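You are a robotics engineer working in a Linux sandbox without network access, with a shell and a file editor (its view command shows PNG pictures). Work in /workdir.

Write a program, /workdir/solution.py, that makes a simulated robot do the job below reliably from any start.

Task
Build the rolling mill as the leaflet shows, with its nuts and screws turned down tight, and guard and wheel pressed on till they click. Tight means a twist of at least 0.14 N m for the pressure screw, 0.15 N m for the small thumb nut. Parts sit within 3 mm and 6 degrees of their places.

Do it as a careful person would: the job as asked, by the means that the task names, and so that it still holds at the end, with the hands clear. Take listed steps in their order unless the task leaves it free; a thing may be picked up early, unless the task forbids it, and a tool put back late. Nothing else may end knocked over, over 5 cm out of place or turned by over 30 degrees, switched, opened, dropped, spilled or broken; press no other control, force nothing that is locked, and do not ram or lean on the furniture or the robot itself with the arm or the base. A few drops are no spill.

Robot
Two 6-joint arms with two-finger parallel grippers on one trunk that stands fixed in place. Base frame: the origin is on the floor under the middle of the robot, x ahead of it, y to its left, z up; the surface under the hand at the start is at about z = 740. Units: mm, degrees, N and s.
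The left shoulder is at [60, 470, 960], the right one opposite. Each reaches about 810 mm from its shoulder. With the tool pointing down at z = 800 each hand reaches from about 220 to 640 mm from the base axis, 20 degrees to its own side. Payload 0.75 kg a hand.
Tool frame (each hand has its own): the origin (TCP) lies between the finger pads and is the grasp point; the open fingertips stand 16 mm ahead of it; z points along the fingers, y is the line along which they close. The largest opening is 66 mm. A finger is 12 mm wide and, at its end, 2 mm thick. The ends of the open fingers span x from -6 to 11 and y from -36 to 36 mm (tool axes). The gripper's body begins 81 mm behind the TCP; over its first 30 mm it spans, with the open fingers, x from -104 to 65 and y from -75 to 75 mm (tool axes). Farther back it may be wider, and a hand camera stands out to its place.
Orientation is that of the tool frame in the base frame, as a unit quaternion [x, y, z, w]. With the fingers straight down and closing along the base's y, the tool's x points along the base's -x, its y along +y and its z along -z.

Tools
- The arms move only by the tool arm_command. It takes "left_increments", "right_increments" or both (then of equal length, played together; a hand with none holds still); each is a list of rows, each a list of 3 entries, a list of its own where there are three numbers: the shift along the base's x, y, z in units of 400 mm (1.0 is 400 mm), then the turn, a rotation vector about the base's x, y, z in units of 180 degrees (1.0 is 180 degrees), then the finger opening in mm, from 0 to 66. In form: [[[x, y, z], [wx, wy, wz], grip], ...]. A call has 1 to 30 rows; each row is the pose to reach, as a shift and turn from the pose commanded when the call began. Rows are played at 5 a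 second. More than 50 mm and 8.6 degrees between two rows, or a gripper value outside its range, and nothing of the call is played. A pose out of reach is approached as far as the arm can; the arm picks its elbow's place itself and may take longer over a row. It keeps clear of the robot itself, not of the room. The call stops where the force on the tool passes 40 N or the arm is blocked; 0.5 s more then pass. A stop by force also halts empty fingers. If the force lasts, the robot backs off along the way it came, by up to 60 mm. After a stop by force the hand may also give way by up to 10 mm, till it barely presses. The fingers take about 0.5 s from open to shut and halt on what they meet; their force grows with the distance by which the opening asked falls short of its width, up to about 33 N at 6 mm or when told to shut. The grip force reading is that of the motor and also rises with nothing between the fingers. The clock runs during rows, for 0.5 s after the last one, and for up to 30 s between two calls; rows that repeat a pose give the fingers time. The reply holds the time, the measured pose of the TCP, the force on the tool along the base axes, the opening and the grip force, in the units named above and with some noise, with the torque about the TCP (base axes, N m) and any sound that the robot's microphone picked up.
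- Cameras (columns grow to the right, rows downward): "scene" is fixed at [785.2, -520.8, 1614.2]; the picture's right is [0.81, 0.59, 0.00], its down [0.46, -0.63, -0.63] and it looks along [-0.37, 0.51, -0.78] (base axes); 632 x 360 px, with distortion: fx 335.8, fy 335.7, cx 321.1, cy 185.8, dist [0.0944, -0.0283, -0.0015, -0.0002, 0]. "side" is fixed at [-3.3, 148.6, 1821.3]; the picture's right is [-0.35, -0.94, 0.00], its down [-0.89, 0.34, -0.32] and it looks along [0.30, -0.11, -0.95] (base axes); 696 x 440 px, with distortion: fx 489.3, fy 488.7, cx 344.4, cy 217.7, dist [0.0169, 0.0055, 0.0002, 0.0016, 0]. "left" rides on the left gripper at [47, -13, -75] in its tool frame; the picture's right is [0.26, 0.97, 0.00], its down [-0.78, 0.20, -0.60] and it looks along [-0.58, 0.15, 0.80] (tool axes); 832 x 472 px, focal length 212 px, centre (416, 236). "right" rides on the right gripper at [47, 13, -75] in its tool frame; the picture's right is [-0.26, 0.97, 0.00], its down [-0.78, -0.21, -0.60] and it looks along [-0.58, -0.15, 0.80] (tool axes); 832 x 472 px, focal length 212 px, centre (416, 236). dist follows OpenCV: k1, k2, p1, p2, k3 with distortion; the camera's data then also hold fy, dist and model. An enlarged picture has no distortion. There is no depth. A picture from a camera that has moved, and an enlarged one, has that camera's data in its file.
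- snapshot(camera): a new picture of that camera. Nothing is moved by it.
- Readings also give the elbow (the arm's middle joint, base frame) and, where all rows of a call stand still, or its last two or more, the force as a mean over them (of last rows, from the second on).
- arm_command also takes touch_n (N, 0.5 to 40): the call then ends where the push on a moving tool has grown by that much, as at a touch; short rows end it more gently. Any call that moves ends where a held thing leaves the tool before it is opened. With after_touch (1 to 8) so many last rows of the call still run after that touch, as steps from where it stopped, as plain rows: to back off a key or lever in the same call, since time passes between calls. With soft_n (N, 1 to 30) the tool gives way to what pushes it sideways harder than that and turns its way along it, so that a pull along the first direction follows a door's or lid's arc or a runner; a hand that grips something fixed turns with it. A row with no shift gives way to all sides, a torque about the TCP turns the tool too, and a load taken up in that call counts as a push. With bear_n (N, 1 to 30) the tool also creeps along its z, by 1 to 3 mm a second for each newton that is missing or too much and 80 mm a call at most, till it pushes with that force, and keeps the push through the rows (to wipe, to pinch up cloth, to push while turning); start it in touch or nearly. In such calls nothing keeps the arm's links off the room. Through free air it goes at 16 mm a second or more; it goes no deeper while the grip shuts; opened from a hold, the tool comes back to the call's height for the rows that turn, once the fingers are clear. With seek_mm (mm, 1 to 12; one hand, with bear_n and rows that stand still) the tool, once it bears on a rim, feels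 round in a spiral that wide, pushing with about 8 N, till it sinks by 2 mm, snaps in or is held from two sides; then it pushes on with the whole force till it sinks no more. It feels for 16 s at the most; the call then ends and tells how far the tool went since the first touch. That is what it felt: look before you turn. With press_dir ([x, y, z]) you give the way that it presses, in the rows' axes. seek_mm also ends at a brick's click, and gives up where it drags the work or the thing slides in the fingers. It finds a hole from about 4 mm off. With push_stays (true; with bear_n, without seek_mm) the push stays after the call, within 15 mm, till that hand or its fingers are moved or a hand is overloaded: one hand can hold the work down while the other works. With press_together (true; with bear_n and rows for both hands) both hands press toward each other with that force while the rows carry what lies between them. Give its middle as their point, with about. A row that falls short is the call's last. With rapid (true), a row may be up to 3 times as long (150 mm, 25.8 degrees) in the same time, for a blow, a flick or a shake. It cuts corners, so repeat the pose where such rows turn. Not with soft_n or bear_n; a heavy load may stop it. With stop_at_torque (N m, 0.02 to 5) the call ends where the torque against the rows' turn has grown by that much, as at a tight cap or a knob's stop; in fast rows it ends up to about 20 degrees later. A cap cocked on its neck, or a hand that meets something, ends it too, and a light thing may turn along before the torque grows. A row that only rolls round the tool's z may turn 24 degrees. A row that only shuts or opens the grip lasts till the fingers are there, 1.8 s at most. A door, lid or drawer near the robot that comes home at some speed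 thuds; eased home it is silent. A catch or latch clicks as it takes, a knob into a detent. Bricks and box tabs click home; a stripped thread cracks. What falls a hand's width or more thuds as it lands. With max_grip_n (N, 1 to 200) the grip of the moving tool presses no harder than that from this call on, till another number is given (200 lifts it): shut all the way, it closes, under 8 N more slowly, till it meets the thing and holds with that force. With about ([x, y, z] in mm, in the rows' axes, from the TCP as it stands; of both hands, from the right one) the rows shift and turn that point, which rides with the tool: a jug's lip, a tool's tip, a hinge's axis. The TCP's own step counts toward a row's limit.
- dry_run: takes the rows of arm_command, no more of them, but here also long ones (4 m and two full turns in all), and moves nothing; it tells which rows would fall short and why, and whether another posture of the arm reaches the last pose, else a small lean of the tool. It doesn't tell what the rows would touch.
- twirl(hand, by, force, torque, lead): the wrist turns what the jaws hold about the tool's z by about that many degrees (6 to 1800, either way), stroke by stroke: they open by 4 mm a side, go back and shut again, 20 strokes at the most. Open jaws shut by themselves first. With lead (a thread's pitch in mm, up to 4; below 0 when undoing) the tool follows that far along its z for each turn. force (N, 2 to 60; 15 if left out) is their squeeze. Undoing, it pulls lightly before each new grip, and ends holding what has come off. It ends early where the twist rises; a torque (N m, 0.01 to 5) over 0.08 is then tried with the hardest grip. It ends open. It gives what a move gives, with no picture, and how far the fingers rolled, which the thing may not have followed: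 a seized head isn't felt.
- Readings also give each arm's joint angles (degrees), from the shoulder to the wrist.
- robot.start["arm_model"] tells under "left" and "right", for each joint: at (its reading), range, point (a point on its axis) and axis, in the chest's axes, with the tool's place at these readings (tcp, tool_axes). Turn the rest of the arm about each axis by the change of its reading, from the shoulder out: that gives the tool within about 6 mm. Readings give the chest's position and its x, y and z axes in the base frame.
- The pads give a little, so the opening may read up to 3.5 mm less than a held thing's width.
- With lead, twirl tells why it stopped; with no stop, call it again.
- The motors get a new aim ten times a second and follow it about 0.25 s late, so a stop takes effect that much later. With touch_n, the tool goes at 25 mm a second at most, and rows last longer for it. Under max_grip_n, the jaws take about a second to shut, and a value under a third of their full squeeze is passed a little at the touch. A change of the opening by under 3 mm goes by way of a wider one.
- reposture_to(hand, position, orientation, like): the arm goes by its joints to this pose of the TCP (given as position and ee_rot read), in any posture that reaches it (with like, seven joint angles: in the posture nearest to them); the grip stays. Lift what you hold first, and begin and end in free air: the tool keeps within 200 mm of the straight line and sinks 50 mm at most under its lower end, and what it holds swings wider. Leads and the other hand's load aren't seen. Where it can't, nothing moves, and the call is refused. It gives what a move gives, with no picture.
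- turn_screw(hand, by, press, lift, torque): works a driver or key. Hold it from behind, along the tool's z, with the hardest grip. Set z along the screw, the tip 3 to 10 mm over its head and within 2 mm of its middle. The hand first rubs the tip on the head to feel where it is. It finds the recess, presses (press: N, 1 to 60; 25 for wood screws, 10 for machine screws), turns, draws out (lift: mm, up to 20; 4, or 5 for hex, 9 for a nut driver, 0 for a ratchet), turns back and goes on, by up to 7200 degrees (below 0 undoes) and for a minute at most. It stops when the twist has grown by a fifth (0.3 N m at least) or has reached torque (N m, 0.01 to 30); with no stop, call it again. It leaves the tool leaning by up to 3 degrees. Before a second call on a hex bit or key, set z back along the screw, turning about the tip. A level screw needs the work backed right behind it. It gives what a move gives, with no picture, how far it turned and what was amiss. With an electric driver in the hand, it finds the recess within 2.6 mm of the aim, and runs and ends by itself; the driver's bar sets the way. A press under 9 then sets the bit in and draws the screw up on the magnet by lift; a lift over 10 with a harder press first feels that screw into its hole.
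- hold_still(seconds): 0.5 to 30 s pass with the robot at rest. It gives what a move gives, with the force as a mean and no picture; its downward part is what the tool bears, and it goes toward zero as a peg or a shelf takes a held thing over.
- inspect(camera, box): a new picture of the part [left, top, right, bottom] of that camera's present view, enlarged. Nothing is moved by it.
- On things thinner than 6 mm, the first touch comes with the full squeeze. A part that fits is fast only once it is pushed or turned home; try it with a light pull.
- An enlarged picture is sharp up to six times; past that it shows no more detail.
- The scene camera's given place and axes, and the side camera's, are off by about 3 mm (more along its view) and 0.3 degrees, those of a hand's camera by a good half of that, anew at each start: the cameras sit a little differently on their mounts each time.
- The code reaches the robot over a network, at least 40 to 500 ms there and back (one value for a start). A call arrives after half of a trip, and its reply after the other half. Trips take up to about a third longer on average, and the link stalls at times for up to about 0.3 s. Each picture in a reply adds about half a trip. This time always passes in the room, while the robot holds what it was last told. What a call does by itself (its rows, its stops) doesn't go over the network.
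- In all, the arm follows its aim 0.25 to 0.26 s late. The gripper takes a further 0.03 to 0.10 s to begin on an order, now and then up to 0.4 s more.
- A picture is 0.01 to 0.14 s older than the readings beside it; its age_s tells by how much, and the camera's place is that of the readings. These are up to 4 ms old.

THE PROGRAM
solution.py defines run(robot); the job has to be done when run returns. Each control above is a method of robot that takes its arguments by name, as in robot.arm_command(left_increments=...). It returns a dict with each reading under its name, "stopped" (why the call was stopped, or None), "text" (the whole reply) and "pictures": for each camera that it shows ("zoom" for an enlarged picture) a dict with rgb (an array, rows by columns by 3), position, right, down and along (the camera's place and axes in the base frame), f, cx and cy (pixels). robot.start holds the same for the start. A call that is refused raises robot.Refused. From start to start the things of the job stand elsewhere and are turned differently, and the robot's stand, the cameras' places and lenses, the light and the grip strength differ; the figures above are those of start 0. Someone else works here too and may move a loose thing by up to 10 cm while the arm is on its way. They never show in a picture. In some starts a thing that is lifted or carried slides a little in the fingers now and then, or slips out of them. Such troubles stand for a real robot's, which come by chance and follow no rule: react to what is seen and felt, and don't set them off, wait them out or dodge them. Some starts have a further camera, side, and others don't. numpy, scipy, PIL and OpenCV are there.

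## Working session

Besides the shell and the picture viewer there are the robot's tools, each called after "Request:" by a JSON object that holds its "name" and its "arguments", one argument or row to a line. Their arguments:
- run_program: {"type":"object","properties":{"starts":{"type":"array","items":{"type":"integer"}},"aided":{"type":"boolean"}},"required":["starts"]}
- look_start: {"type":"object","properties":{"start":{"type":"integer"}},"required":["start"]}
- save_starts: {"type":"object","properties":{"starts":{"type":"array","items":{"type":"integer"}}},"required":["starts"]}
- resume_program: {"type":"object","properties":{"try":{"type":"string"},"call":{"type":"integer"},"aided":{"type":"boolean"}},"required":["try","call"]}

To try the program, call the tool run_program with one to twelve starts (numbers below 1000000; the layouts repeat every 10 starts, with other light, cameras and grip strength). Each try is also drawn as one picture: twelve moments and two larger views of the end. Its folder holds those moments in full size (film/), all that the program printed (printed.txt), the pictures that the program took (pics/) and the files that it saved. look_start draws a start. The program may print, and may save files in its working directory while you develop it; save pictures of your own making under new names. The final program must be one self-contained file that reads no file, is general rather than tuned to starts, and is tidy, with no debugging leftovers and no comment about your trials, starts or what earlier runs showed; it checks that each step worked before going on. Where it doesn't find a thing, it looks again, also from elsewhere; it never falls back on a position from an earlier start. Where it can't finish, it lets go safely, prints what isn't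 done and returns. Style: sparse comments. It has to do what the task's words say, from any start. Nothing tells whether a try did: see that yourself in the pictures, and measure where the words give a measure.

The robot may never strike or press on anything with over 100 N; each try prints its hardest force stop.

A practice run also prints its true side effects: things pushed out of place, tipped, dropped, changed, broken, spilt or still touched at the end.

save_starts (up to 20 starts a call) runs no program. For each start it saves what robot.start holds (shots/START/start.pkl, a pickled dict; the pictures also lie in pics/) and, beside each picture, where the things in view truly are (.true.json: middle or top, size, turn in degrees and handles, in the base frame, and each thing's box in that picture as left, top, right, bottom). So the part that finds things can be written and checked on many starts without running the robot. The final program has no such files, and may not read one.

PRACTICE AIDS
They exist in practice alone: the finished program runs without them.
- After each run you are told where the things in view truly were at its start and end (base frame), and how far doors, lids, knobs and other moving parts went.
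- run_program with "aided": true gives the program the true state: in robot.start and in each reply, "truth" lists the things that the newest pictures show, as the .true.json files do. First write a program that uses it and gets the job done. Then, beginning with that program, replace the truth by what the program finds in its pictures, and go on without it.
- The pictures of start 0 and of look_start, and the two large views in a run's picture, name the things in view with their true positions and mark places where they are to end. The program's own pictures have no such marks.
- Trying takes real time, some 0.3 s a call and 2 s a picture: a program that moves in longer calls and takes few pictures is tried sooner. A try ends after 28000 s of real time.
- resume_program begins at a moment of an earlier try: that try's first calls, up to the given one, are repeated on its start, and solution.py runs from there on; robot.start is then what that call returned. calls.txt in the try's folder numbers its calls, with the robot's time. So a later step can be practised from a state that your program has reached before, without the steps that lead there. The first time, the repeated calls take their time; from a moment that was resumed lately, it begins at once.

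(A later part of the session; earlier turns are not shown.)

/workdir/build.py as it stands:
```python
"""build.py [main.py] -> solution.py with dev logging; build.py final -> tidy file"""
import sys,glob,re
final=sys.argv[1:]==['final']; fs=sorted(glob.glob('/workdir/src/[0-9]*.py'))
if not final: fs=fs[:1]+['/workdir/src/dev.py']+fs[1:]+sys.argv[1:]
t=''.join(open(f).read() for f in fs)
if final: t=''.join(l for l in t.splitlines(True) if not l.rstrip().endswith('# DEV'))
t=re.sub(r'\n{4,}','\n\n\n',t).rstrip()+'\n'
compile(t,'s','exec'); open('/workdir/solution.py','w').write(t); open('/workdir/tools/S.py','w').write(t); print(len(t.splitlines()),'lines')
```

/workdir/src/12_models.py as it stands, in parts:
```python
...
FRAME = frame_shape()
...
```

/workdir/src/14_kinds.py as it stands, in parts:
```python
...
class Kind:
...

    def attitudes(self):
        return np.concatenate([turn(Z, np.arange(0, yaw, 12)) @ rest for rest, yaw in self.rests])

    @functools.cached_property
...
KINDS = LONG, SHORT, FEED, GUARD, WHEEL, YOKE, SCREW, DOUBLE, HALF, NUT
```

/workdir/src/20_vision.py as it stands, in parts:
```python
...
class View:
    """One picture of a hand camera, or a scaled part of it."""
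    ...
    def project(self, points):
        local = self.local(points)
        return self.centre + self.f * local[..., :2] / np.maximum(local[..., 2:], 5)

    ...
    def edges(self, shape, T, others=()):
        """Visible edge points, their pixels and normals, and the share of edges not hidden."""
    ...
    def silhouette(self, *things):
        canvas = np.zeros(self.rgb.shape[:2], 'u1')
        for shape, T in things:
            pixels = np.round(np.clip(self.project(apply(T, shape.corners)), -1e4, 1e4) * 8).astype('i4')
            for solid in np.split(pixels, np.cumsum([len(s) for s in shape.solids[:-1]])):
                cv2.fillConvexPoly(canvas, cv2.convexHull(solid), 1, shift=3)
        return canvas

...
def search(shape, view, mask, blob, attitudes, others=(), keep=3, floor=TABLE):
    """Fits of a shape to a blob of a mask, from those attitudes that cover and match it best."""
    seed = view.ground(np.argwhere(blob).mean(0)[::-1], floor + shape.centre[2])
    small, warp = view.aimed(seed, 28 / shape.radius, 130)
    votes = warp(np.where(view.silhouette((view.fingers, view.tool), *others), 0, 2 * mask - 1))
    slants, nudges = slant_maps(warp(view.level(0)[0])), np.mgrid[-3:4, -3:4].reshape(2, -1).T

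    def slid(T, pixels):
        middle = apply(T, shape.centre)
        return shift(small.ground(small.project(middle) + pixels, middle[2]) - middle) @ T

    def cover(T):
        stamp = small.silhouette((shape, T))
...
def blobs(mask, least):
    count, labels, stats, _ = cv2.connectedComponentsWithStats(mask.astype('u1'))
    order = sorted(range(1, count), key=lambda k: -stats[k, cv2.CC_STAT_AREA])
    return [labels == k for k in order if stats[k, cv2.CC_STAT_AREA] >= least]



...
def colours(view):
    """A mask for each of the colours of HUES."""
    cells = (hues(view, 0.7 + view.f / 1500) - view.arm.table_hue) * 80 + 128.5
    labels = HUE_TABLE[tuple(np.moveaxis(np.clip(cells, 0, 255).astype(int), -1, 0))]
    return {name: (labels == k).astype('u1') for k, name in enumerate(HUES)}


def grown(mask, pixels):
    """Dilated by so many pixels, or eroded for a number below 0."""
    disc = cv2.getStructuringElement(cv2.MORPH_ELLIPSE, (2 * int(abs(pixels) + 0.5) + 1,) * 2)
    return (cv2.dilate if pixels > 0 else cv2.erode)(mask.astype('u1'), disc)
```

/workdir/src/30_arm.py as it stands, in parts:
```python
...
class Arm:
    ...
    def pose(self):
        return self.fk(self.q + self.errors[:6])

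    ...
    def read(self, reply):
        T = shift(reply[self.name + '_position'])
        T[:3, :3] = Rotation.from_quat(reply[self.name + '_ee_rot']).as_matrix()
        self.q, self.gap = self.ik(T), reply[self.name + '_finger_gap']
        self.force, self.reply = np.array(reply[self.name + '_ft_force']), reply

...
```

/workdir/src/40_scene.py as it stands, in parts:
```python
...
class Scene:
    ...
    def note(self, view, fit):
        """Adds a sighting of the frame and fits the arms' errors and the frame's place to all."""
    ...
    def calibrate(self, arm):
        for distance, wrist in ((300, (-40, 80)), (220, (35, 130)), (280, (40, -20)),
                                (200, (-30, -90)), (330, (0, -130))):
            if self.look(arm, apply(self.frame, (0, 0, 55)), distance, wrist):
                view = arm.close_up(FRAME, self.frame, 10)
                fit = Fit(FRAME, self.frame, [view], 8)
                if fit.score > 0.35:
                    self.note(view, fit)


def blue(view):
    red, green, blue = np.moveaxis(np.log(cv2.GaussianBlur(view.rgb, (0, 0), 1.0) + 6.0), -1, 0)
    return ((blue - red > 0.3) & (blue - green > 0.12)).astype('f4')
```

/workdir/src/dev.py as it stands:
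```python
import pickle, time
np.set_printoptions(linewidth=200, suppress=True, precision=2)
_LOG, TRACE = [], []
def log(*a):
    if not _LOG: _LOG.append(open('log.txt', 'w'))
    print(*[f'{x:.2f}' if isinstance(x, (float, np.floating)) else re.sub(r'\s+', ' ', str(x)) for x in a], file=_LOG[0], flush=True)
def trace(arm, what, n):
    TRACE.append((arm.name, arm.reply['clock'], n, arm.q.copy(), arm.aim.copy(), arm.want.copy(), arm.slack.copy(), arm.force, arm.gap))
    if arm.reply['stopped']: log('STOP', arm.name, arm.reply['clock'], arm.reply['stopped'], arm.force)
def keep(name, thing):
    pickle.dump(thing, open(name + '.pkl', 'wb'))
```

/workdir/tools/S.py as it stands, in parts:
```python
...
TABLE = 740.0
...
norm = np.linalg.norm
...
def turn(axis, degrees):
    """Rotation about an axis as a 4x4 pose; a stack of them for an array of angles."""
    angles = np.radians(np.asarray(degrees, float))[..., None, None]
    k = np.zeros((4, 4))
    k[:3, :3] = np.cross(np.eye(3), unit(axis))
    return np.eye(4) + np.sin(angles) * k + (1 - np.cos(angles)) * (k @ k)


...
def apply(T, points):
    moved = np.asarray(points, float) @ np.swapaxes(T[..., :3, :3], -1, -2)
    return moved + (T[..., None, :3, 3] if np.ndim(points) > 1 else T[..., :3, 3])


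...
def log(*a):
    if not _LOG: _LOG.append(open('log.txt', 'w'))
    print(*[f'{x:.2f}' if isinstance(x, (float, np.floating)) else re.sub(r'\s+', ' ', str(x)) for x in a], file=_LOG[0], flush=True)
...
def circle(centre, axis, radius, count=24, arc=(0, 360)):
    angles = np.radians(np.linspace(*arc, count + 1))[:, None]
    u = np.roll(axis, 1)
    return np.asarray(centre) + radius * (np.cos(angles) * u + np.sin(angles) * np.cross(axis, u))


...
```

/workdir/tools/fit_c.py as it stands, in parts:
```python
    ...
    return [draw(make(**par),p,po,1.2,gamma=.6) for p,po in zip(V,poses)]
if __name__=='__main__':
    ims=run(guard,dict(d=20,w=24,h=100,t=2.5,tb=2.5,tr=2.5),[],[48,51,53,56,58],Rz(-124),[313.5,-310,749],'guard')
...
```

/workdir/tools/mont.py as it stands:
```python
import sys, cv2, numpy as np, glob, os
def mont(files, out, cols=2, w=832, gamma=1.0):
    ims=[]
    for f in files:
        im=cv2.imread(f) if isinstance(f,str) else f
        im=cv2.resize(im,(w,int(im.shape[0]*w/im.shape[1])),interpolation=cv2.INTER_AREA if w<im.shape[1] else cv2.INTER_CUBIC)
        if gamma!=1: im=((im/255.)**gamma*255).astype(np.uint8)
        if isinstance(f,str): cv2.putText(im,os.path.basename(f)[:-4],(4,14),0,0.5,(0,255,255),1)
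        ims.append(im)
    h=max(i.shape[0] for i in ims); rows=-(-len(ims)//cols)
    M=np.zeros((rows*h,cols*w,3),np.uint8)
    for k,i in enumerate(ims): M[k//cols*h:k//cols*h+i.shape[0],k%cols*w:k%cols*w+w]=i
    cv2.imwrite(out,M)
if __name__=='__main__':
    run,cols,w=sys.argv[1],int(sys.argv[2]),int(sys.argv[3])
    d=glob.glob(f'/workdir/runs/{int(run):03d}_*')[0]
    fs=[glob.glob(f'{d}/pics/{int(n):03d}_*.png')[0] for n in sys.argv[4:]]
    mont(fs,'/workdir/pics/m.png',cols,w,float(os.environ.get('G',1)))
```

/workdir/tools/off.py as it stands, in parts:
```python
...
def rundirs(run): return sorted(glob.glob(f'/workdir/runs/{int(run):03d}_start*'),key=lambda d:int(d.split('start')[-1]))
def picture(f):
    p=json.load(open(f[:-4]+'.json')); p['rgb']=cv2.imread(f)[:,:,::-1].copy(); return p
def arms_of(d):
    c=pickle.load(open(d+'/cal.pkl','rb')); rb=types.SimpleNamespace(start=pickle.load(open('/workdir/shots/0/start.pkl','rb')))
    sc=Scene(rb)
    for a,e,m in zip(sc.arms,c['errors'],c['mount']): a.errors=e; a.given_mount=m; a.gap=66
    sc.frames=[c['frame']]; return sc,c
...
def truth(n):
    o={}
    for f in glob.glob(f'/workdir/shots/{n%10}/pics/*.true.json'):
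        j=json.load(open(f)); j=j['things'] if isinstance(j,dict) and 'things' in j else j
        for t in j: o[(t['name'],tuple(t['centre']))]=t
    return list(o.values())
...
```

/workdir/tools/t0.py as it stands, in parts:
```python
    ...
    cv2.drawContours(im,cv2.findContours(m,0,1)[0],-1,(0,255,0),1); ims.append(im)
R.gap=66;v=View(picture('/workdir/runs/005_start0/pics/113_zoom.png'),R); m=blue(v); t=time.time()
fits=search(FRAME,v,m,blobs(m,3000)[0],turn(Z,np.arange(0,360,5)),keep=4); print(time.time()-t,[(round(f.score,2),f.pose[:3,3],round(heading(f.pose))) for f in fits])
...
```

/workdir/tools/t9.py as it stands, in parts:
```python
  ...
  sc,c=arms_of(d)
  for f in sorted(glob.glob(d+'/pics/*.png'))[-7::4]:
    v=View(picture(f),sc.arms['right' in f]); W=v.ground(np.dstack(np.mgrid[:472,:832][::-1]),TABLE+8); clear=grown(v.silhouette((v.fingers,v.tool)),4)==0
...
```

View /workdir/pics/m.png

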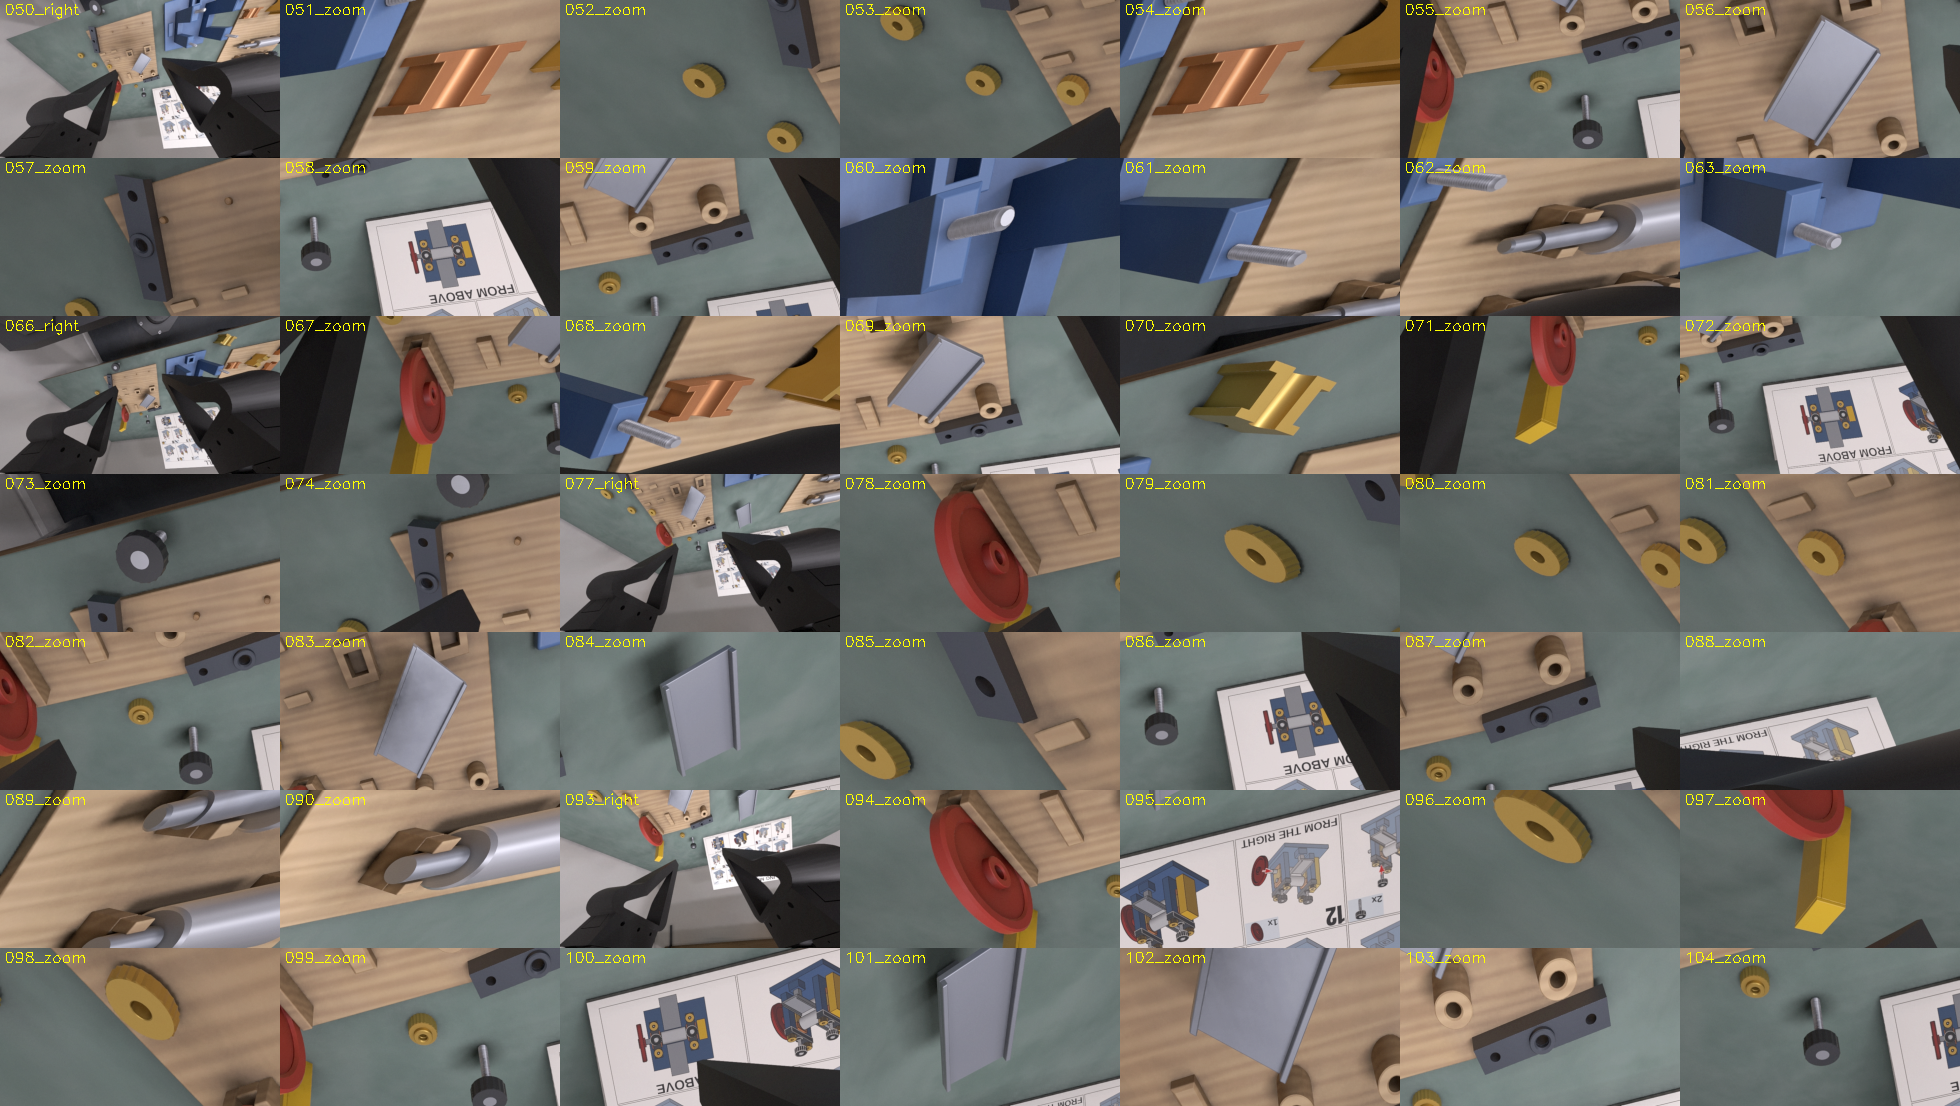

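```bash
cd /workdir; cat > src/25_finding.py <<'E'


# ---------------------------------------------------------------- telling parts apart

class Part:
    def __init__(self, kind, pose, quality):
        self.kind, self.pose, self.quality = kind, pose, quality
        self.fitted = False

    @property
    def thing(self):
        return self.kind.shape, self.pose

    @property
    def middle(self):
        return apply(self.pose, self.kind.shape.centre)


def likeness(kind, fit, view, mask, others):
    """0 to 1: the edges match, the colour fills the outline, and it stops there."""
    lowest = apply(fit.pose, kind.shape.corners)[:, 2].min()
    if not fit.score or lowest < TABLE - 14:
        return 0.0
    scale = view.scale(apply(fit.pose, kind.shape.centre))
    body = view.silhouette((kind.shape, fit.pose))
    free = view.silhouette((view.fingers, view.tool), *others) == 0
    inside = (body > 0) & free
    around = (grown(body, 3.5 * scale) > grown(body, scale)) & free
    if not inside.any() or not around.any():
        return 0.0
    fit.info = (fit.score, mask[inside].mean(), mask[around].mean(), fit.seen, lowest - TABLE)  # DEV
    return fit.score * np.sqrt(mask[inside].mean()) * (1 - mask[around].mean()) * min(fit.seen / 0.85, 1)


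def recognise(view, mask, blob, kinds, others):
    """The part that accounts best for a blob: lying flat or, failing that, leaning on something."""
    area = blob.sum() / view.scale(view.ground(np.argwhere(blob).mean(0)[::-1], TABLE + 15)) ** 2
    kinds = [kind for kind in kinds if area > 0.25 * kind.shape.radius ** 2]
    found = []
    for leaning in (False, True):
        for kind in kinds:
            for fit in search(kind.shape, view, mask, blob, kind.attitudes(leaning), others, 3, TABLE + 5):
                share = view.silhouette((kind.shape, fit.pose))[blob].mean()
                found.append((likeness(kind, fit, view, mask, others), share ** 0.3, kind, fit))
        quality, _, kind, fit = max(found, key=lambda f: f[0] * f[1], default=(0, 0, None, None))
        if not 0.25 < quality < 0.6:
            break
    log('  rec', leaning, [(f[2].name[:6], round(float(f[0]), 2)) for f in sorted(found, key=lambda f: -f[0] * f[1])[:5]], np.array(getattr(fit, 'info', 0)))  # DEV
    return Part(kind, fit.pose, quality) if quality > 0.4 else None
E
python3 - <<'E'
import re
p='/workdir/src/14_kinds.py'; t=open(p).read()
t=t.replace('''    def attitudes(self):
        return np.concatenate([turn(Z, np.arange(0, yaw, 12)) @ rest for rest, yaw in self.rests])
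''','''    def attitudes(self, leaning=False):
        if leaning:
            leans = [turn(axis, 24) for axis in (X, Y, -X, -Y)]
            return np.concatenate([turn(Z, np.arange(0, 360, 15)) @ lean @ rest
                                   for rest, yaw in self.rests for lean in leans[:max(yaw // 90, 1)]])
        return np.concatenate([turn(Z, np.arange(0, yaw, 12)) @ rest for rest, yaw in self.rests])
''')
open(p,'w').write(t)
p='/workdir/src/40_scene.py'; t=open(p).read()
t=t.replace('''def blue(view):''','''    def spot(self, view):
        """Identifies whatever has a part's colour in a whole view and is not yet accounted for."""
        ground = view.ground(np.dstack(np.mgrid[:472, :832][::-1]), TABLE + 10)
        near = (ground[..., 0] > 200) & (norm(ground - view.pose[:3, 3], axis=2) < 520)
        masks = colours(view)
        for colour in ('red', 'grey', 'brass', 'copper'):
            kinds = [kind for kind in KINDS if kind.colour == colour]
            tried = np.zeros(near.shape, bool)
            for _ in range(12):
                known = grown(view.silhouette((view.fingers, view.tool), *self.sure_things()), 3)
                blob = next((blob for blob in blobs(masks[colour] & near & ~tried & (known == 0), 12)
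                             if part_sized(view, blob, masks)), None)
                if blob is None:
                    break
                pixels = np.argwhere(blob)[:, ::-1]
                slack = 14 * view.scale(ground[blob].mean(0))
                zoom = view.arm.zoom(np.r_[pixels - slack, pixels + slack])
                part = self.identify(zoom, carried_over(grown(blob, 1), view, zoom), kinds)
                tried |= blob if part is None else view.silhouette(part.thing) > 0

    def sure_things(self):
        return [(FRAME, self.frame)] + [part.thing for part in self.parts if part.quality > 0.62]

    def identify(self, view, region, kinds):
        others = self.sure_things()
        mask = colours(view)[kinds[0].colour]
        blob = (mask > 0) & region & (view.silhouette((view.fingers, view.tool), *others) == 0)
        part = recognise(view, mask, blob, kinds, others) if blob.sum() > 50 else None
        if part is None or view.silhouette(part.thing)[blob].mean() < 0.1:
            return None
        rivals = [other for other in self.parts if norm(other.middle - part.middle) < 18
                  or other.kind.colour == part.kind.colour and other.quality <= 0.62
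                  and view.silhouette(other.thing)[view.silhouette(part.thing) > 0].mean() > 0.4]
        part.view = view  # DEV
        if all(other.quality < part.quality and not other.fitted for other in rivals):
            self.parts = [other for other in self.parts if other not in rivals] + [part]
        return part


def part_sized(view, blob, masks):
    area = blob.sum() / view.scale(view.ground(np.argwhere(blob).mean(0)[::-1], TABLE + 10)) ** 2
    if not 90 < area < 14000 or not grown(blob, -1).any():
        return False
    return (masks['table'] | masks['wood'])[grown(blob, 4) > grown(blob, 1)].mean() > 0.25


def carried_over(mask, view, zoom):
    """A mask of a whole view, as it lies in an enlarged part of it."""
    factor = zoom.f / view.f
    warp = np.c_[factor * np.eye(2), zoom.centre - factor * view.centre]
    return cv2.warpAffine(mask.astype('u1'), warp, zoom.rgb.shape[1::-1]) > 0


def blue(view):''').replace("self.note(view, fit)\n\n\n    def spot","self.note(view, fit)\n\n    def spot")
open(p,'w').write(t)
E
cat > tools/sv.py <<'E'
"""offline survey on run 015: sv.py [layouts]"""
from off import *
import time
def strips(d,sc,c):
    fs=sorted(glob.glob(d+'/pics/*.png')); wide=[i for i,f in enumerate(fs) if not f.endswith('zoom.png')][-8:]
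    for a,h in zip(sc.arms,c['hue']): a.table_hue=h
    for i,j in zip(wide,wide[1:]+[len(fs)]):
        arm=sc.arms[0 if 'left' in fs[i][-10:] else 1]; v=View(picture(fs[i]),arm); zs=[View(picture(f),arm) for f in fs[i+1:j]]
        def zoom(px,v=v,zs=zs,arm=arm,f=fs[i]):
            lo,hi=np.clip(px.min(0),0,(832,472)),np.clip(px.max(0),0,(832,472)); ok=[]
            for z in zs:
                k=z.f/v.f; a=(0-z.centre)/k+v.centre; b=(np.array([832,472])-z.centre)/k+v.centre
                if (a<=lo+5).all() and (b>=hi-5).all(): ok.append(z)
            if ok: return max(ok,key=lambda z:z.f)
            size=np.array([832,472])*np.clip(((hi-lo)/(832,472)).max(),1/6,.9); co=np.clip((lo+hi-size)/2,0,(832,472)-size); k=832/size[0]
            p=picture(f); p['rgb']=cv2.warpAffine(p['rgb'],np.c_[k*np.eye(2),-k*co+(k-1)/2],(832,472),flags=cv2.INTER_CUBIC); p['f']*=k; p['cx']=(p['cx']-co[0])*k; p['cy']=(p['cy']-co[1])*k
            z=View(p,arm); z.fake=True; return z
        arm.zoom=zoom; yield v
def tile(p,size=150):
    v=p.view; s=v.scale(p.middle); r=p.kind.shape.radius*1.25*s; c=v.project(p.middle); k=size/2/r
    w=copy.copy(v); w.rgb=cv2.warpAffine(cv2.GaussianBlur(v.rgb,(0,0),max(.3,.4/k)),np.c_[k*np.eye(2),size/2-k*c],(size,size)); w.f=v.f*k; w.centre=(v.centre-c)*k+size/2
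    im=((w.rgb[:,:,::-1]/255.)**.7*255).astype('u1').copy()
    for x,y in w.edges(*p.thing)[1][::2]: cv2.circle(im,(int(x*16),int(y*16)),6,(0,255,0),-1,cv2.LINE_AA,4)
    cv2.putText(im,f'{p.kind.name[:6]} {p.quality:.2f}',(2,12),0,.45,(0,255,255),1); return im
if __name__=='__main__':
    if os.environ.get('V'): S.log=lambda *a:print(*a)
    np.set_printoptions(linewidth=200,suppress=True,precision=2)
    for n in map(int,sys.argv[1:]):
        d=rundirs(15)[n]; sc,c=arms_of(d); t=time.time()
        for v in strips(d,sc,c): sc.spot(v)
        ps=sorted(sc.parts,key=lambda p:(KINDS.index(p.kind),-p.quality)); out=[]
        for k in KINDS:
            q=[round(float(p.quality),2) for p in ps if p.kind is k]; out.append(f"{k.name[:5]}{'' if len(q)==k.count else '!!'}{q}")
        err=[min([norm(p.middle-t_['centre']) for p in ps if p.kind.name.split()[0] in t_['name']] or [99]) for t_ in truth(n) if 'frame' not in t_['name']]
        print(n,f'{time.time()-t:.0f}s',*out,'maxerr',np.sort(err)[-3:].round(0))
        mont([tile(p) for p in ps],f'/workdir/pics/sv{n}.png',11,150)
        pickle.dump([(KINDS.index(p.kind),p.pose,p.quality) for p in ps],open(f'/workdir/tools/parts{n}.pkl','wb'))
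E
python3 build.py mains/m4.py; V=1 OMP_NUM_THREADS=1 python3 tools/sv.py 6
```

```text
1193 lines
  rec False [] 0
  rec False [('short ', 0.04), ('long r', 0.04), ('feed t', 0.03), ('long r', 0.02), ('short ', 0.02)] [0.14 0.12 0.19 0.87 2.64]
  rec False [('short ', 0.04), ('long r', 0.03), ('yoke', 0.02), ('feed t', 0.01), ('yoke', 0.01)] [0.13 0.09 0.07 0.91 1.72]
  rec False [('long r', 0.03), ('feed t', 0.03), ('short ', 0.02), ('short ', 0.02), ('feed t', 0.02)] [0.14 0.11 0.31 0.91 3.88]
  rec False [('short ', 0.02), ('feed t', 0.02), ('short ', 0.02), ('feed t', 0.02), ('yoke', 0.01)] [ 0.26  0.01  0.17  1.   15.1 ]
  rec False [('feed t', 0.0), ('feed t', 0.0), ('feed t', 0.0), ('yoke', 0.0), ('yoke', 0.02)] [ 0.19  0.    0.    0.98 12.87]
  rec False [('nut', 0.01), ('double', 0.0), ('double', 0.0), ('double', 0.0), ('nut', 0.0)] [0.15 0.01 0.15 1.   5.43]
  rec False [('nut', 0.01), ('nut', 0.0), ('double', 0.0), ('double', 0.0), ('double', 0.0)] [0.15 0.   0.16 1.   3.48]
  rec False [('double', 0.0), ('double', 0.0), ('double', 0.0), ('nut', 0.0), ('nut', 0.0)] [ 0.28  0.    0.    0.98 -2.68]
  rec False [('nut', 0.0), ('double', 0.0), ('double', 0.0), ('double', 0.0), ('nut', 0.0)] [0.16 0.   0.11 1.   7.  ]
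  rec False [('half b', 0.02), ('half b', 0.02), ('half b', 0.01)] [0.17 0.03 0.21 0.81 5.89]
  rec False [('half b', 0.06), ('half b', 0.07), ('half b', 0.06)] [0.19 0.2  0.27 0.92 3.57]
  rec False [('wheel', 0.03), ('wheel', 0.03), ('wheel', 0.03)] [0.21 0.04 0.2  0.97 7.13]
  rec False [('long r', 0.04), ('short ', 0.04), ('short ', 0.04), ('long r', 0.03), ('feed t', 0.04)] [ 0.23  0.05  0.1   0.83 -6.85]
  rec False [('feed t', 0.02), ('feed t', 0.01), ('pressu', 0.01), ('yoke', 0.0), ('feed t', 0.02)] [ 0.12  0.05  0.17  0.89 -4.53]
  rec False [('feed t', 0.01), ('feed t', 0.01), ('feed t', 0.0), ('yoke', 0.0), ('yoke', 0.0)] [0.18 0.   0.17 0.9  4.89]
  rec False [('pressu', 0.02), ('feed t', 0.02), ('feed t', 0.02), ('short ', 0.03), ('short ', 0.05)] [0.28 0.01 0.12 1.   1.28]
  rec True [('guard', 0.27), ('guard', 0.2), ('guard', 0.15), ('guard', 0.12), ('guard', 0.1)] [0.52 0.27 0.   0.93 2.16]
  rec False [('half b', 0.0), ('half b', 0.0), ('half b', 0.01)] [0.24 0.   0.03 0.92 3.14]
  rec False [] 0
  rec False [] 0
  rec False [('wheel', 0.04), ('wheel', 0.02), ('wheel', 0.02)] [0.2  0.07 0.27 0.93 6.21]
  rec False [('feed t', 0.05), ('feed t', 0.02), ('yoke', 0.02), ('short ', 0.02), ('pressu', 0.02)] [0.29 0.04 0.2  0.89 7.41]
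  rec False [('pressu', 0.05), ('short ', 0.03), ('long r', 0.03), ('short ', 0.02), ('long r', 0.02)] [0.22 0.08 0.19 1.   3.32]
  rec False [('long r', 0.03), ('short ', 0.03), ('pressu', 0.02), ('feed t', 0.02), ('long r', 0.01)] [0.14 0.06 0.27 0.84 4.88]
  rec False [('feed t', 0.06), ('feed t', 0.04), ('feed t', 0.03), ('yoke', 0.01), ('pressu', 0.01)] [ 0.16  0.15  0.01  0.89 -3.71]
  rec False [('feed t', 0.04), ('feed t', 0.03), ('pressu', 0.0), ('short ', 0.01), ('short ', 0.0)] [0.18 0.06 0.2  0.86 8.58]
  rec False [('feed t', 0.0), ('feed t', 0.0), ('feed t', 0.0), ('yoke', 0.0), ('yoke', 0.0)] [0.26 0.   0.   1.   4.87]
  rec False [('guard', 0.03), ('guard', 0.02), ('guard', 0.02), ('double', 0.01), ('double', 0.01)] [0.14 0.09 0.   0.7  1.91]
  rec False [('nut', 0.01), ('nut', 0.01), ('double', 0.0), ('double', 0.01), ('double', 0.02)] [0.18 0.   0.18 1.   3.06]
  rec False [('double', 0.0), ('double', 0.0), ('double', 0.0), ('nut', 0.0), ('nut', 0.0)] [0.12 0.   0.   0.94 1.62]
  rec False [('double', 0.0), ('double', 0.0), ('double', 0.0), ('nut', 0.0), ('nut', 0.0)] [0.18 0.   0.   0.98 1.04]
  rec False [('wheel', 0.04), ('wheel', 0.02), ('wheel', 0.02)] [0.16 0.11 0.34 0.93 0.11]
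  rec False [] 0
  rec False [('pressu', 0.04), ('feed t', 0.01), ('long r', 0.03), ('long r', 0.01), ('feed t', 0.01)] [0.2  0.06 0.19 1.   6.64]
  rec False [('long r', 0.07), ('long r', 0.07), ('short ', 0.06), ('feed t', 0.04), ('short ', 0.04)] [0.21 0.17 0.18 0.81 4.26]
  rec False [('feed t', 0.04), ('long r', 0.02), ('long r', 0.02), ('short ', 0.02), ('feed t', 0.02)] [0.18 0.08 0.2  0.88 2.97]
  rec False [('pressu', 0.01), ('yoke', 0.0), ('feed t', 0.0), ('feed t', 0.0), ('feed t', 0.0)] [0.26 0.   0.04 0.98 6.89]
  rec False [('guard', 0.03), ('guard', 0.03), ('guard', 0.02), ('double', 0.01), ('double', 0.01)] [ 0.13  0.12  0.13  0.55 -5.55]
  rec False [('double', 0.01), ('double', 0.0), ('double', 0.0), ('nut', 0.0), ('nut', 0.01)] [ 0.15  0.    0.16  0.85 -0.24]
  rec False [('nut', 0.07), ('nut', 0.07), ('nut', 0.06), ('guard', 0.02), ('guard', 0.01)] [0.22 0.19 0.24 1.   8.71]
  rec False [('nut', 0.01), ('nut', 0.01), ('nut', 0.0), ('double', 0.0), ('double', 0.0)] [0.12 0.   0.13 1.   4.57]
  rec False [('nut', 0.01), ('double', 0.01), ('double', 0.0), ('double', 0.0), ('nut', 0.0)] [0.38 0.   0.18 1.   1.82]
  rec False [('nut', 0.0), ('nut', 0.0), ('nut', 0.0)] [0.1  0.   0.   1.   4.91]
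  rec False [('feed t', 0.05), ('feed t', 0.01), ('long r', 0.01), ('feed t', 0.01), ('short ', 0.01)] [0.3  0.07 0.32 1.   3.69]
  rec False [('pressu', 0.07), ('long r', 0.04), ('feed t', 0.02), ('short ', 0.01), ('feed t', 0.01)] [0.3  0.1  0.27 1.   2.84]
  rec False [('long r', 0.07), ('short ', 0.06), ('yoke', 0.04), ('pressu', 0.04), ('feed t', 0.01)] [0.2  0.15 0.11 1.   8.93]
  rec False [('long r', 0.02), ('short ', 0.02), ('feed t', 0.02), ('feed t', 0.01), ('pressu', 0.02)] [0.14 0.03 0.13 0.95 3.62]
  rec False [('guard', 0.09), ('guard', 0.08), ('nut', 0.01), ('nut', 0.01), ('nut', 0.01)] [0.33 0.12 0.13 0.74 7.96]
  rec False [('double', 0.0), ('double', 0.0), ('double', 0.0), ('nut', 0.0), ('nut', 0.0)] [0.09 0.   0.05 1.   1.61]
  rec False [('half b', 0.02), ('half b', 0.01), ('half b', 0.0)] [ 0.15  0.02  0.08  0.97 11.79]
  rec False [('half b', 0.02), ('half b', 0.0), ('half b', 0.0)] [ 0.22  0.01  0.21  1.   -2.51]
  rec False [('half b', 0.01), ('half b', 0.0), ('half b', 0.0)] [0.17 0.01 0.09 1.   3.86]
  rec False [('half b', 0.0), ('half b', 0.0), ('half b', 0.0)] [0.27 0.   0.03 1.   8.11]
  rec False [('long r', 0.04), ('short ', 0.03), ('feed t', 0.03), ('long r', 0.03), ('short ', 0.01)] [ 0.19  0.05  0.11  0.99 -3.84]
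  rec False [('long r', 0.06), ('pressu', 0.03), ('feed t', 0.02), ('feed t', 0.02), ('short ', 0.01)] [  0.25   0.09   0.24   1.   -11.5 ]
  rec False [('guard', 0.1), ('guard', 0.06), ('guard', 0.06), ('nut', 0.03), ('nut', 0.03)] [0.3  0.21 0.2  0.74 3.9 ]
  rec False [('nut', 0.0), ('guard', 0.0), ('guard', 0.0), ('guard', 0.0), ('double', 0.0)] [0.19 0.   0.11 1.   0.19]
  rec False [('half b', 0.0), ('half b', 0.0), ('half b', 0.0)] [0.14 0.   0.09 1.   9.05]
  rec False [('half b', 0.02), ('half b', 0.0), ('half b', 0.0)] [0.27 0.01 0.29 1.   3.77]
  rec False [('half b', 0.0), ('half b', 0.0), ('half b', 0.0)] [0.32 0.   0.07 1.   2.69]
  rec False [('feed t', 0.06), ('long r', 0.06), ('feed t', 0.05), ('long r', 0.05), ('feed t', 0.05)] [ 0.31  0.17  0.49  0.94 -8.65]
  rec False [('feed t', 0.04), ('yoke', 0.06), ('yoke', 0.06), ('yoke', 0.05), ('feed t', 0.03)] [0.15 0.13 0.26 1.   0.12]
  rec False [('short ', 0.07), ('long r', 0.05), ('short ', 0.07), ('short ', 0.05), ('feed t', 0.04)] [0.26 0.16 0.27 0.82 8.83]
  rec False [('short ', 0.01), ('feed t', 0.01), ('pressu', 0.01), ('short ', 0.01), ('long r', 0.01)] [0.11 0.02 0.09 0.97 1.76]
  rec False [('pressu', 0.0), ('pressu', 0.0), ('pressu', 0.0)] [0.07 0.   0.   0.9  0.46]
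  rec False [('nut', 0.12), ('nut', 0.1), ('nut', 0.1), ('double', 0.04), ('guard', 0.03)] [0.34 0.51 0.52 1.   6.14]
  rec False [('half b', 0.0), ('half b', 0.0), ('half b', 0.0)] [0.09 0.   0.   0.88 5.05]
  rec False [('half b', 0.01), ('half b', 0.01), ('half b', 0.0)] [0.19 0.   0.18 1.   3.15]
  rec False [] 0
  rec False [('long r', 0.06), ('short ', 0.06), ('long r', 0.05), ('feed t', 0.04), ('short ', 0.04)] [ 0.19  0.23  0.27  0.83 13.72]
  rec False [('feed t', 0.07), ('short ', 0.06), ('feed t', 0.06), ('feed t', 0.05), ('short ', 0.05)] [ 0.28  0.23  0.51  0.85 -3.34]
  rec False [('nut', 0.08), ('guard', 0.04), ('guard', 0.04), ('nut', 0.05), ('nut', 0.05)] [ 0.33  0.42  0.63  1.   -0.93]
  rec False [('nut', 0.02), ('nut', 0.02), ('nut', 0.02), ('guard', 0.0), ('double', 0.0)] [0.14 0.05 0.23 1.   0.45]
  rec False [('half b', 0.01), ('half b', 0.0), ('half b', 0.0)] [0.27 0.   0.08 0.97 4.53]
6 35s long !![] short!![] feed !![] guard!![] wheel!![] yoke!![] press!![] doubl!![] half !![] nut!![] maxerr [99 99 99]Traceback (most recent call last):
  File "/workdir/tools/sv.py", line 36, in <module>
    mont([tile(p) for p in ps],f'/workdir/pics/sv{n}.png',11,150)
    ~~~~^^^^^^^^^^^^^^^^^^^^^^^^^^^^^^^^^^^^^^^^^^^^^^^^^^^^^^^^^
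  File "/workdir/tools/mont.py", line 10, in mont
    h=max(i.shape[0] for i in ims); rows=-(-len(ims)//cols)
ValueError: max() iterable argument is empty
```

```bash
cd /workdir; sed -i 's/0, 2 \* mask - 1))/0, 2.0 * mask - 1))/' src/20_vision.py; python3 build.py mains/m4.py; export OMP_NUM_THREADS=1; (python3 tools/sv.py 0 1 2 3 4 > /tmp/a.txt &  python3 tools/sv.py 5 6 7 8 9 > /tmp/b.txt; wait); cat /tmp/a.txt /tmp/b.txt
```

```text
1193 lines
0 37s long !![] short!![0.54, 0.5] feed [0.85, 0.85] guard!![0.77, 0.7] wheel[0.58] yoke!![0.79, 0.76, 0.56] press[0.8, 0.79] doubl[0.89, 0.68] half !![0.87, 0.83, 0.8, 0.75, 0.65] nut!![0.87, 0.84, 0.83, 0.75, 0.71] maxerr [19. 19. 99.]
1 39s long [0.53] short[0.56] feed [0.86, 0.8] guard[0.9] wheel[0.58] yoke[0.82, 0.8] press[0.7, 0.69] doubl[0.9, 0.86] half [0.91, 0.85, 0.72, 0.63] nut[0.88, 0.84, 0.83, 0.64] maxerr [13. 14. 21.]
2 39s long [0.53] short[0.55] feed !![0.9, 0.84, 0.49] guard[0.74] wheel[0.59] yoke[0.85, 0.7] press!![0.69] doubl[0.87, 0.81] half [0.89, 0.84, 0.84, 0.65] nut[0.91, 0.9, 0.8, 0.67] maxerr [11. 11. 16.]
3 37s long [0.59] short[0.6] feed [0.81, 0.77] guard[0.92] wheel[0.56] yoke[0.7, 0.67] press[0.68, 0.65] doubl[0.86, 0.86] half [0.83, 0.8, 0.79, 0.74] nut!![0.85, 0.85, 0.85, 0.81, 0.72, 0.68] maxerr [ 9. 12. 17.]
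4 43s long !![] short!![0.62, 0.61] feed [0.81, 0.74] guard[0.73] wheel[0.58] yoke[0.76, 0.72] press[0.77, 0.68] doubl!![0.86, 0.86, 0.85, 0.85] half !![0.86, 0.81, 0.79, 0.79, 0.67, 0.47] nut!![0.88, 0.86, 0.85, 0.85, 0.75, 0.66] maxerr [20. 25. 99.]
5 31s long !![0.64, 0.61] short!![] feed [0.85, 0.82] guard[0.75] wheel[0.4] yoke[0.82, 0.76] press[0.73, 0.71] doubl[0.87, 0.85] half [0.78, 0.78, 0.66, 0.55] nut[0.91, 0.86, 0.83, 0.83] maxerr [11. 13. 99.]
6 39s long !![] short!![0.63, 0.61] feed !![0.87, 0.86, 0.72] guard[0.55] wheel[0.57] yoke[0.74, 0.73] press!![0.74] doubl!![0.89, 0.82, 0.79] half !![0.84, 0.84, 0.82, 0.64, 0.54] nut[0.88, 0.85, 0.84, 0.83] maxerr [ 29.  99. 409.]
7 44s long [0.52] short[0.56] feed [0.84, 0.83] guard[0.85] wheel[0.55] yoke[0.77, 0.76] press[0.73, 0.67] doubl[0.93, 0.82] half [0.83, 0.83, 0.79, 0.74] nut[0.84, 0.83, 0.8, 0.65] maxerr [12. 14. 14.]
8 41s long !![] short!![0.53, 0.51] feed [0.84, 0.84] guard[0.77] wheel[0.59] yoke!![0.78, 0.72, 0.44] press[0.78, 0.62] doubl[0.88, 0.87] half [0.88, 0.83, 0.74, 0.68] nut!![0.85, 0.76, 0.75, 0.66, 0.59, 0.41] maxerr [18. 81. 99.]
9 41s long !![] short!![0.55, 0.48] feed [0.84, 0.67] guard!![0.81, 0.44] wheel[0.54] yoke[0.75, 0.75] press[0.67, 0.62] doubl[0.87, 0.8] half [0.84, 0.83, 0.73, 0.65] nut[0.94, 0.91, 0.84, 0.6] maxerr [ 9. 12. 99.]
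```

```bash
cd /workdir; python3 - <<'E'
import cv2,numpy as np
cv2.imwrite('pics/m.png',np.vstack([cv2.imread(f'pics/sv{n}.png') for n in (4,6,8)]))
E
```

```text
(no output)
```

View /workdir/pics/m.png

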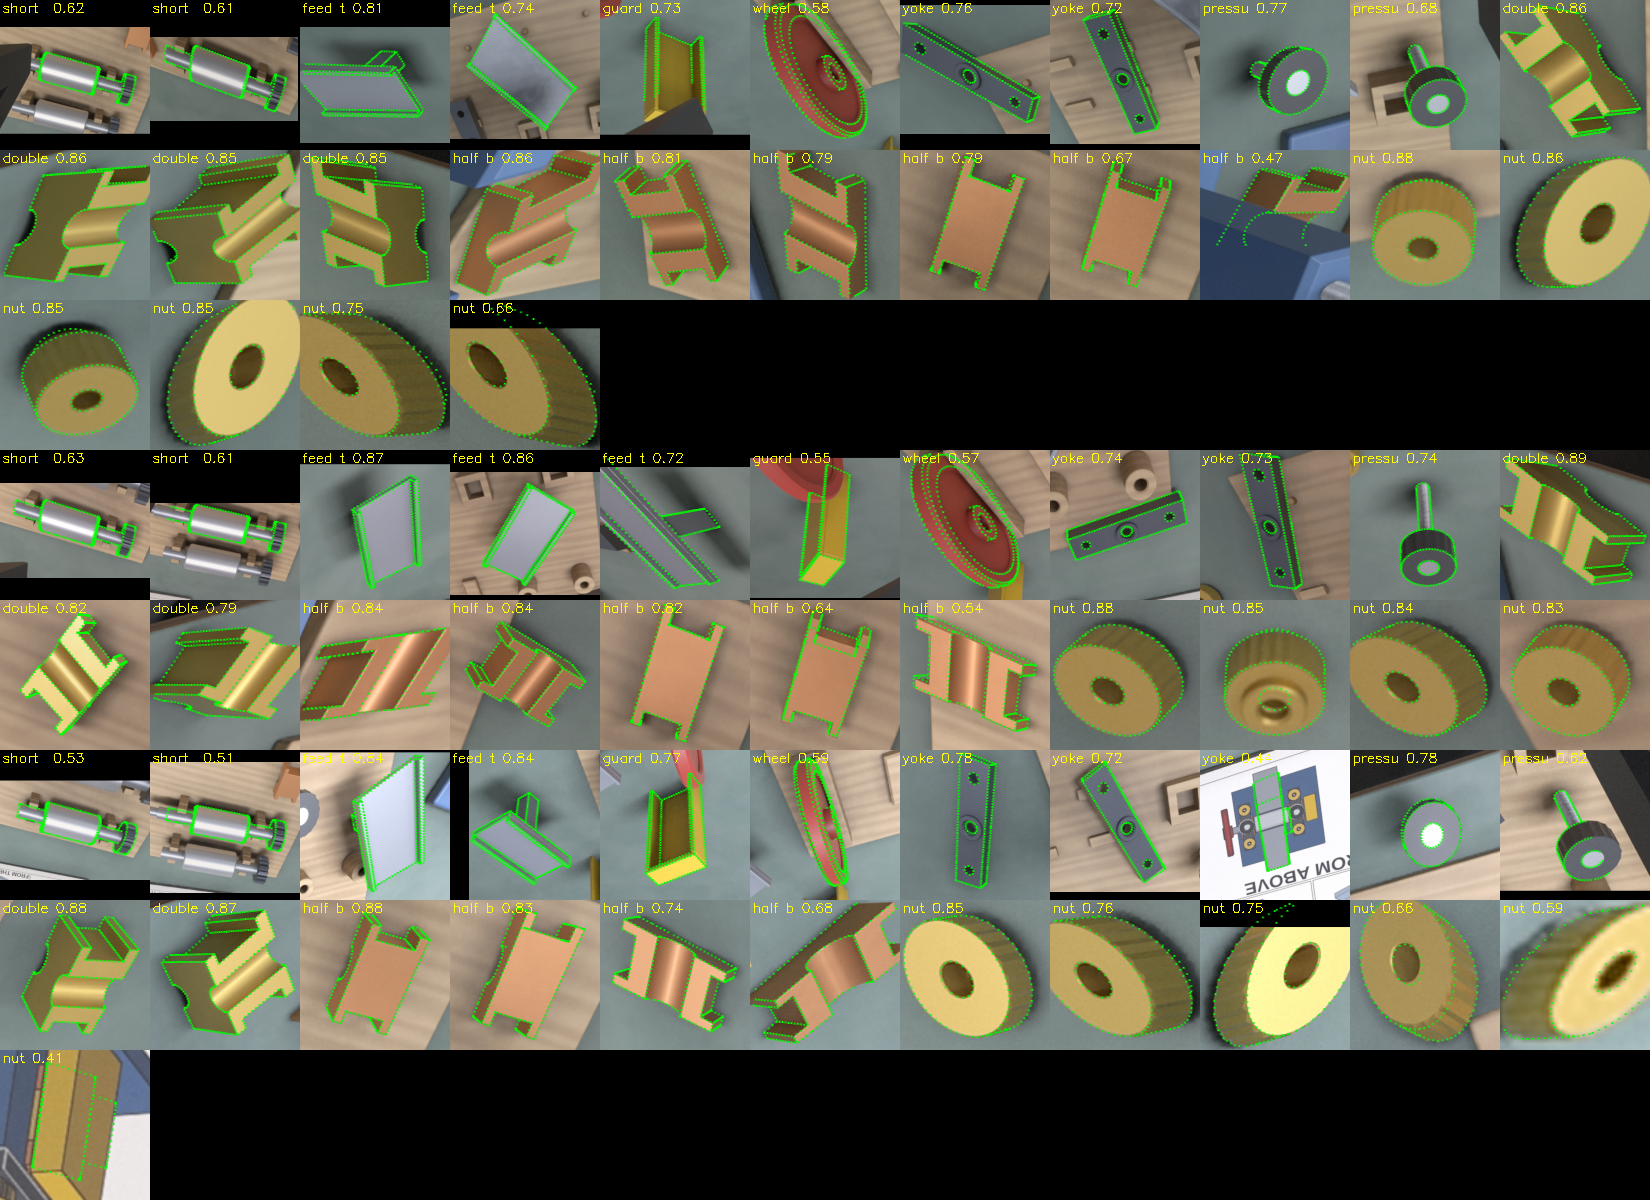

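```bash
cd /workdir; python3 - <<'E'
import sys,glob; sys.path.insert(0,'tools')
from mont import mont
fs=sorted(f for f in glob.glob('runs/015_start12/pics/*.png') if not f.endswith('zoom.png'))[-8:]
mont(fs,'pics/m.png',3,620,.8)
E
```

```text
(no output)
```

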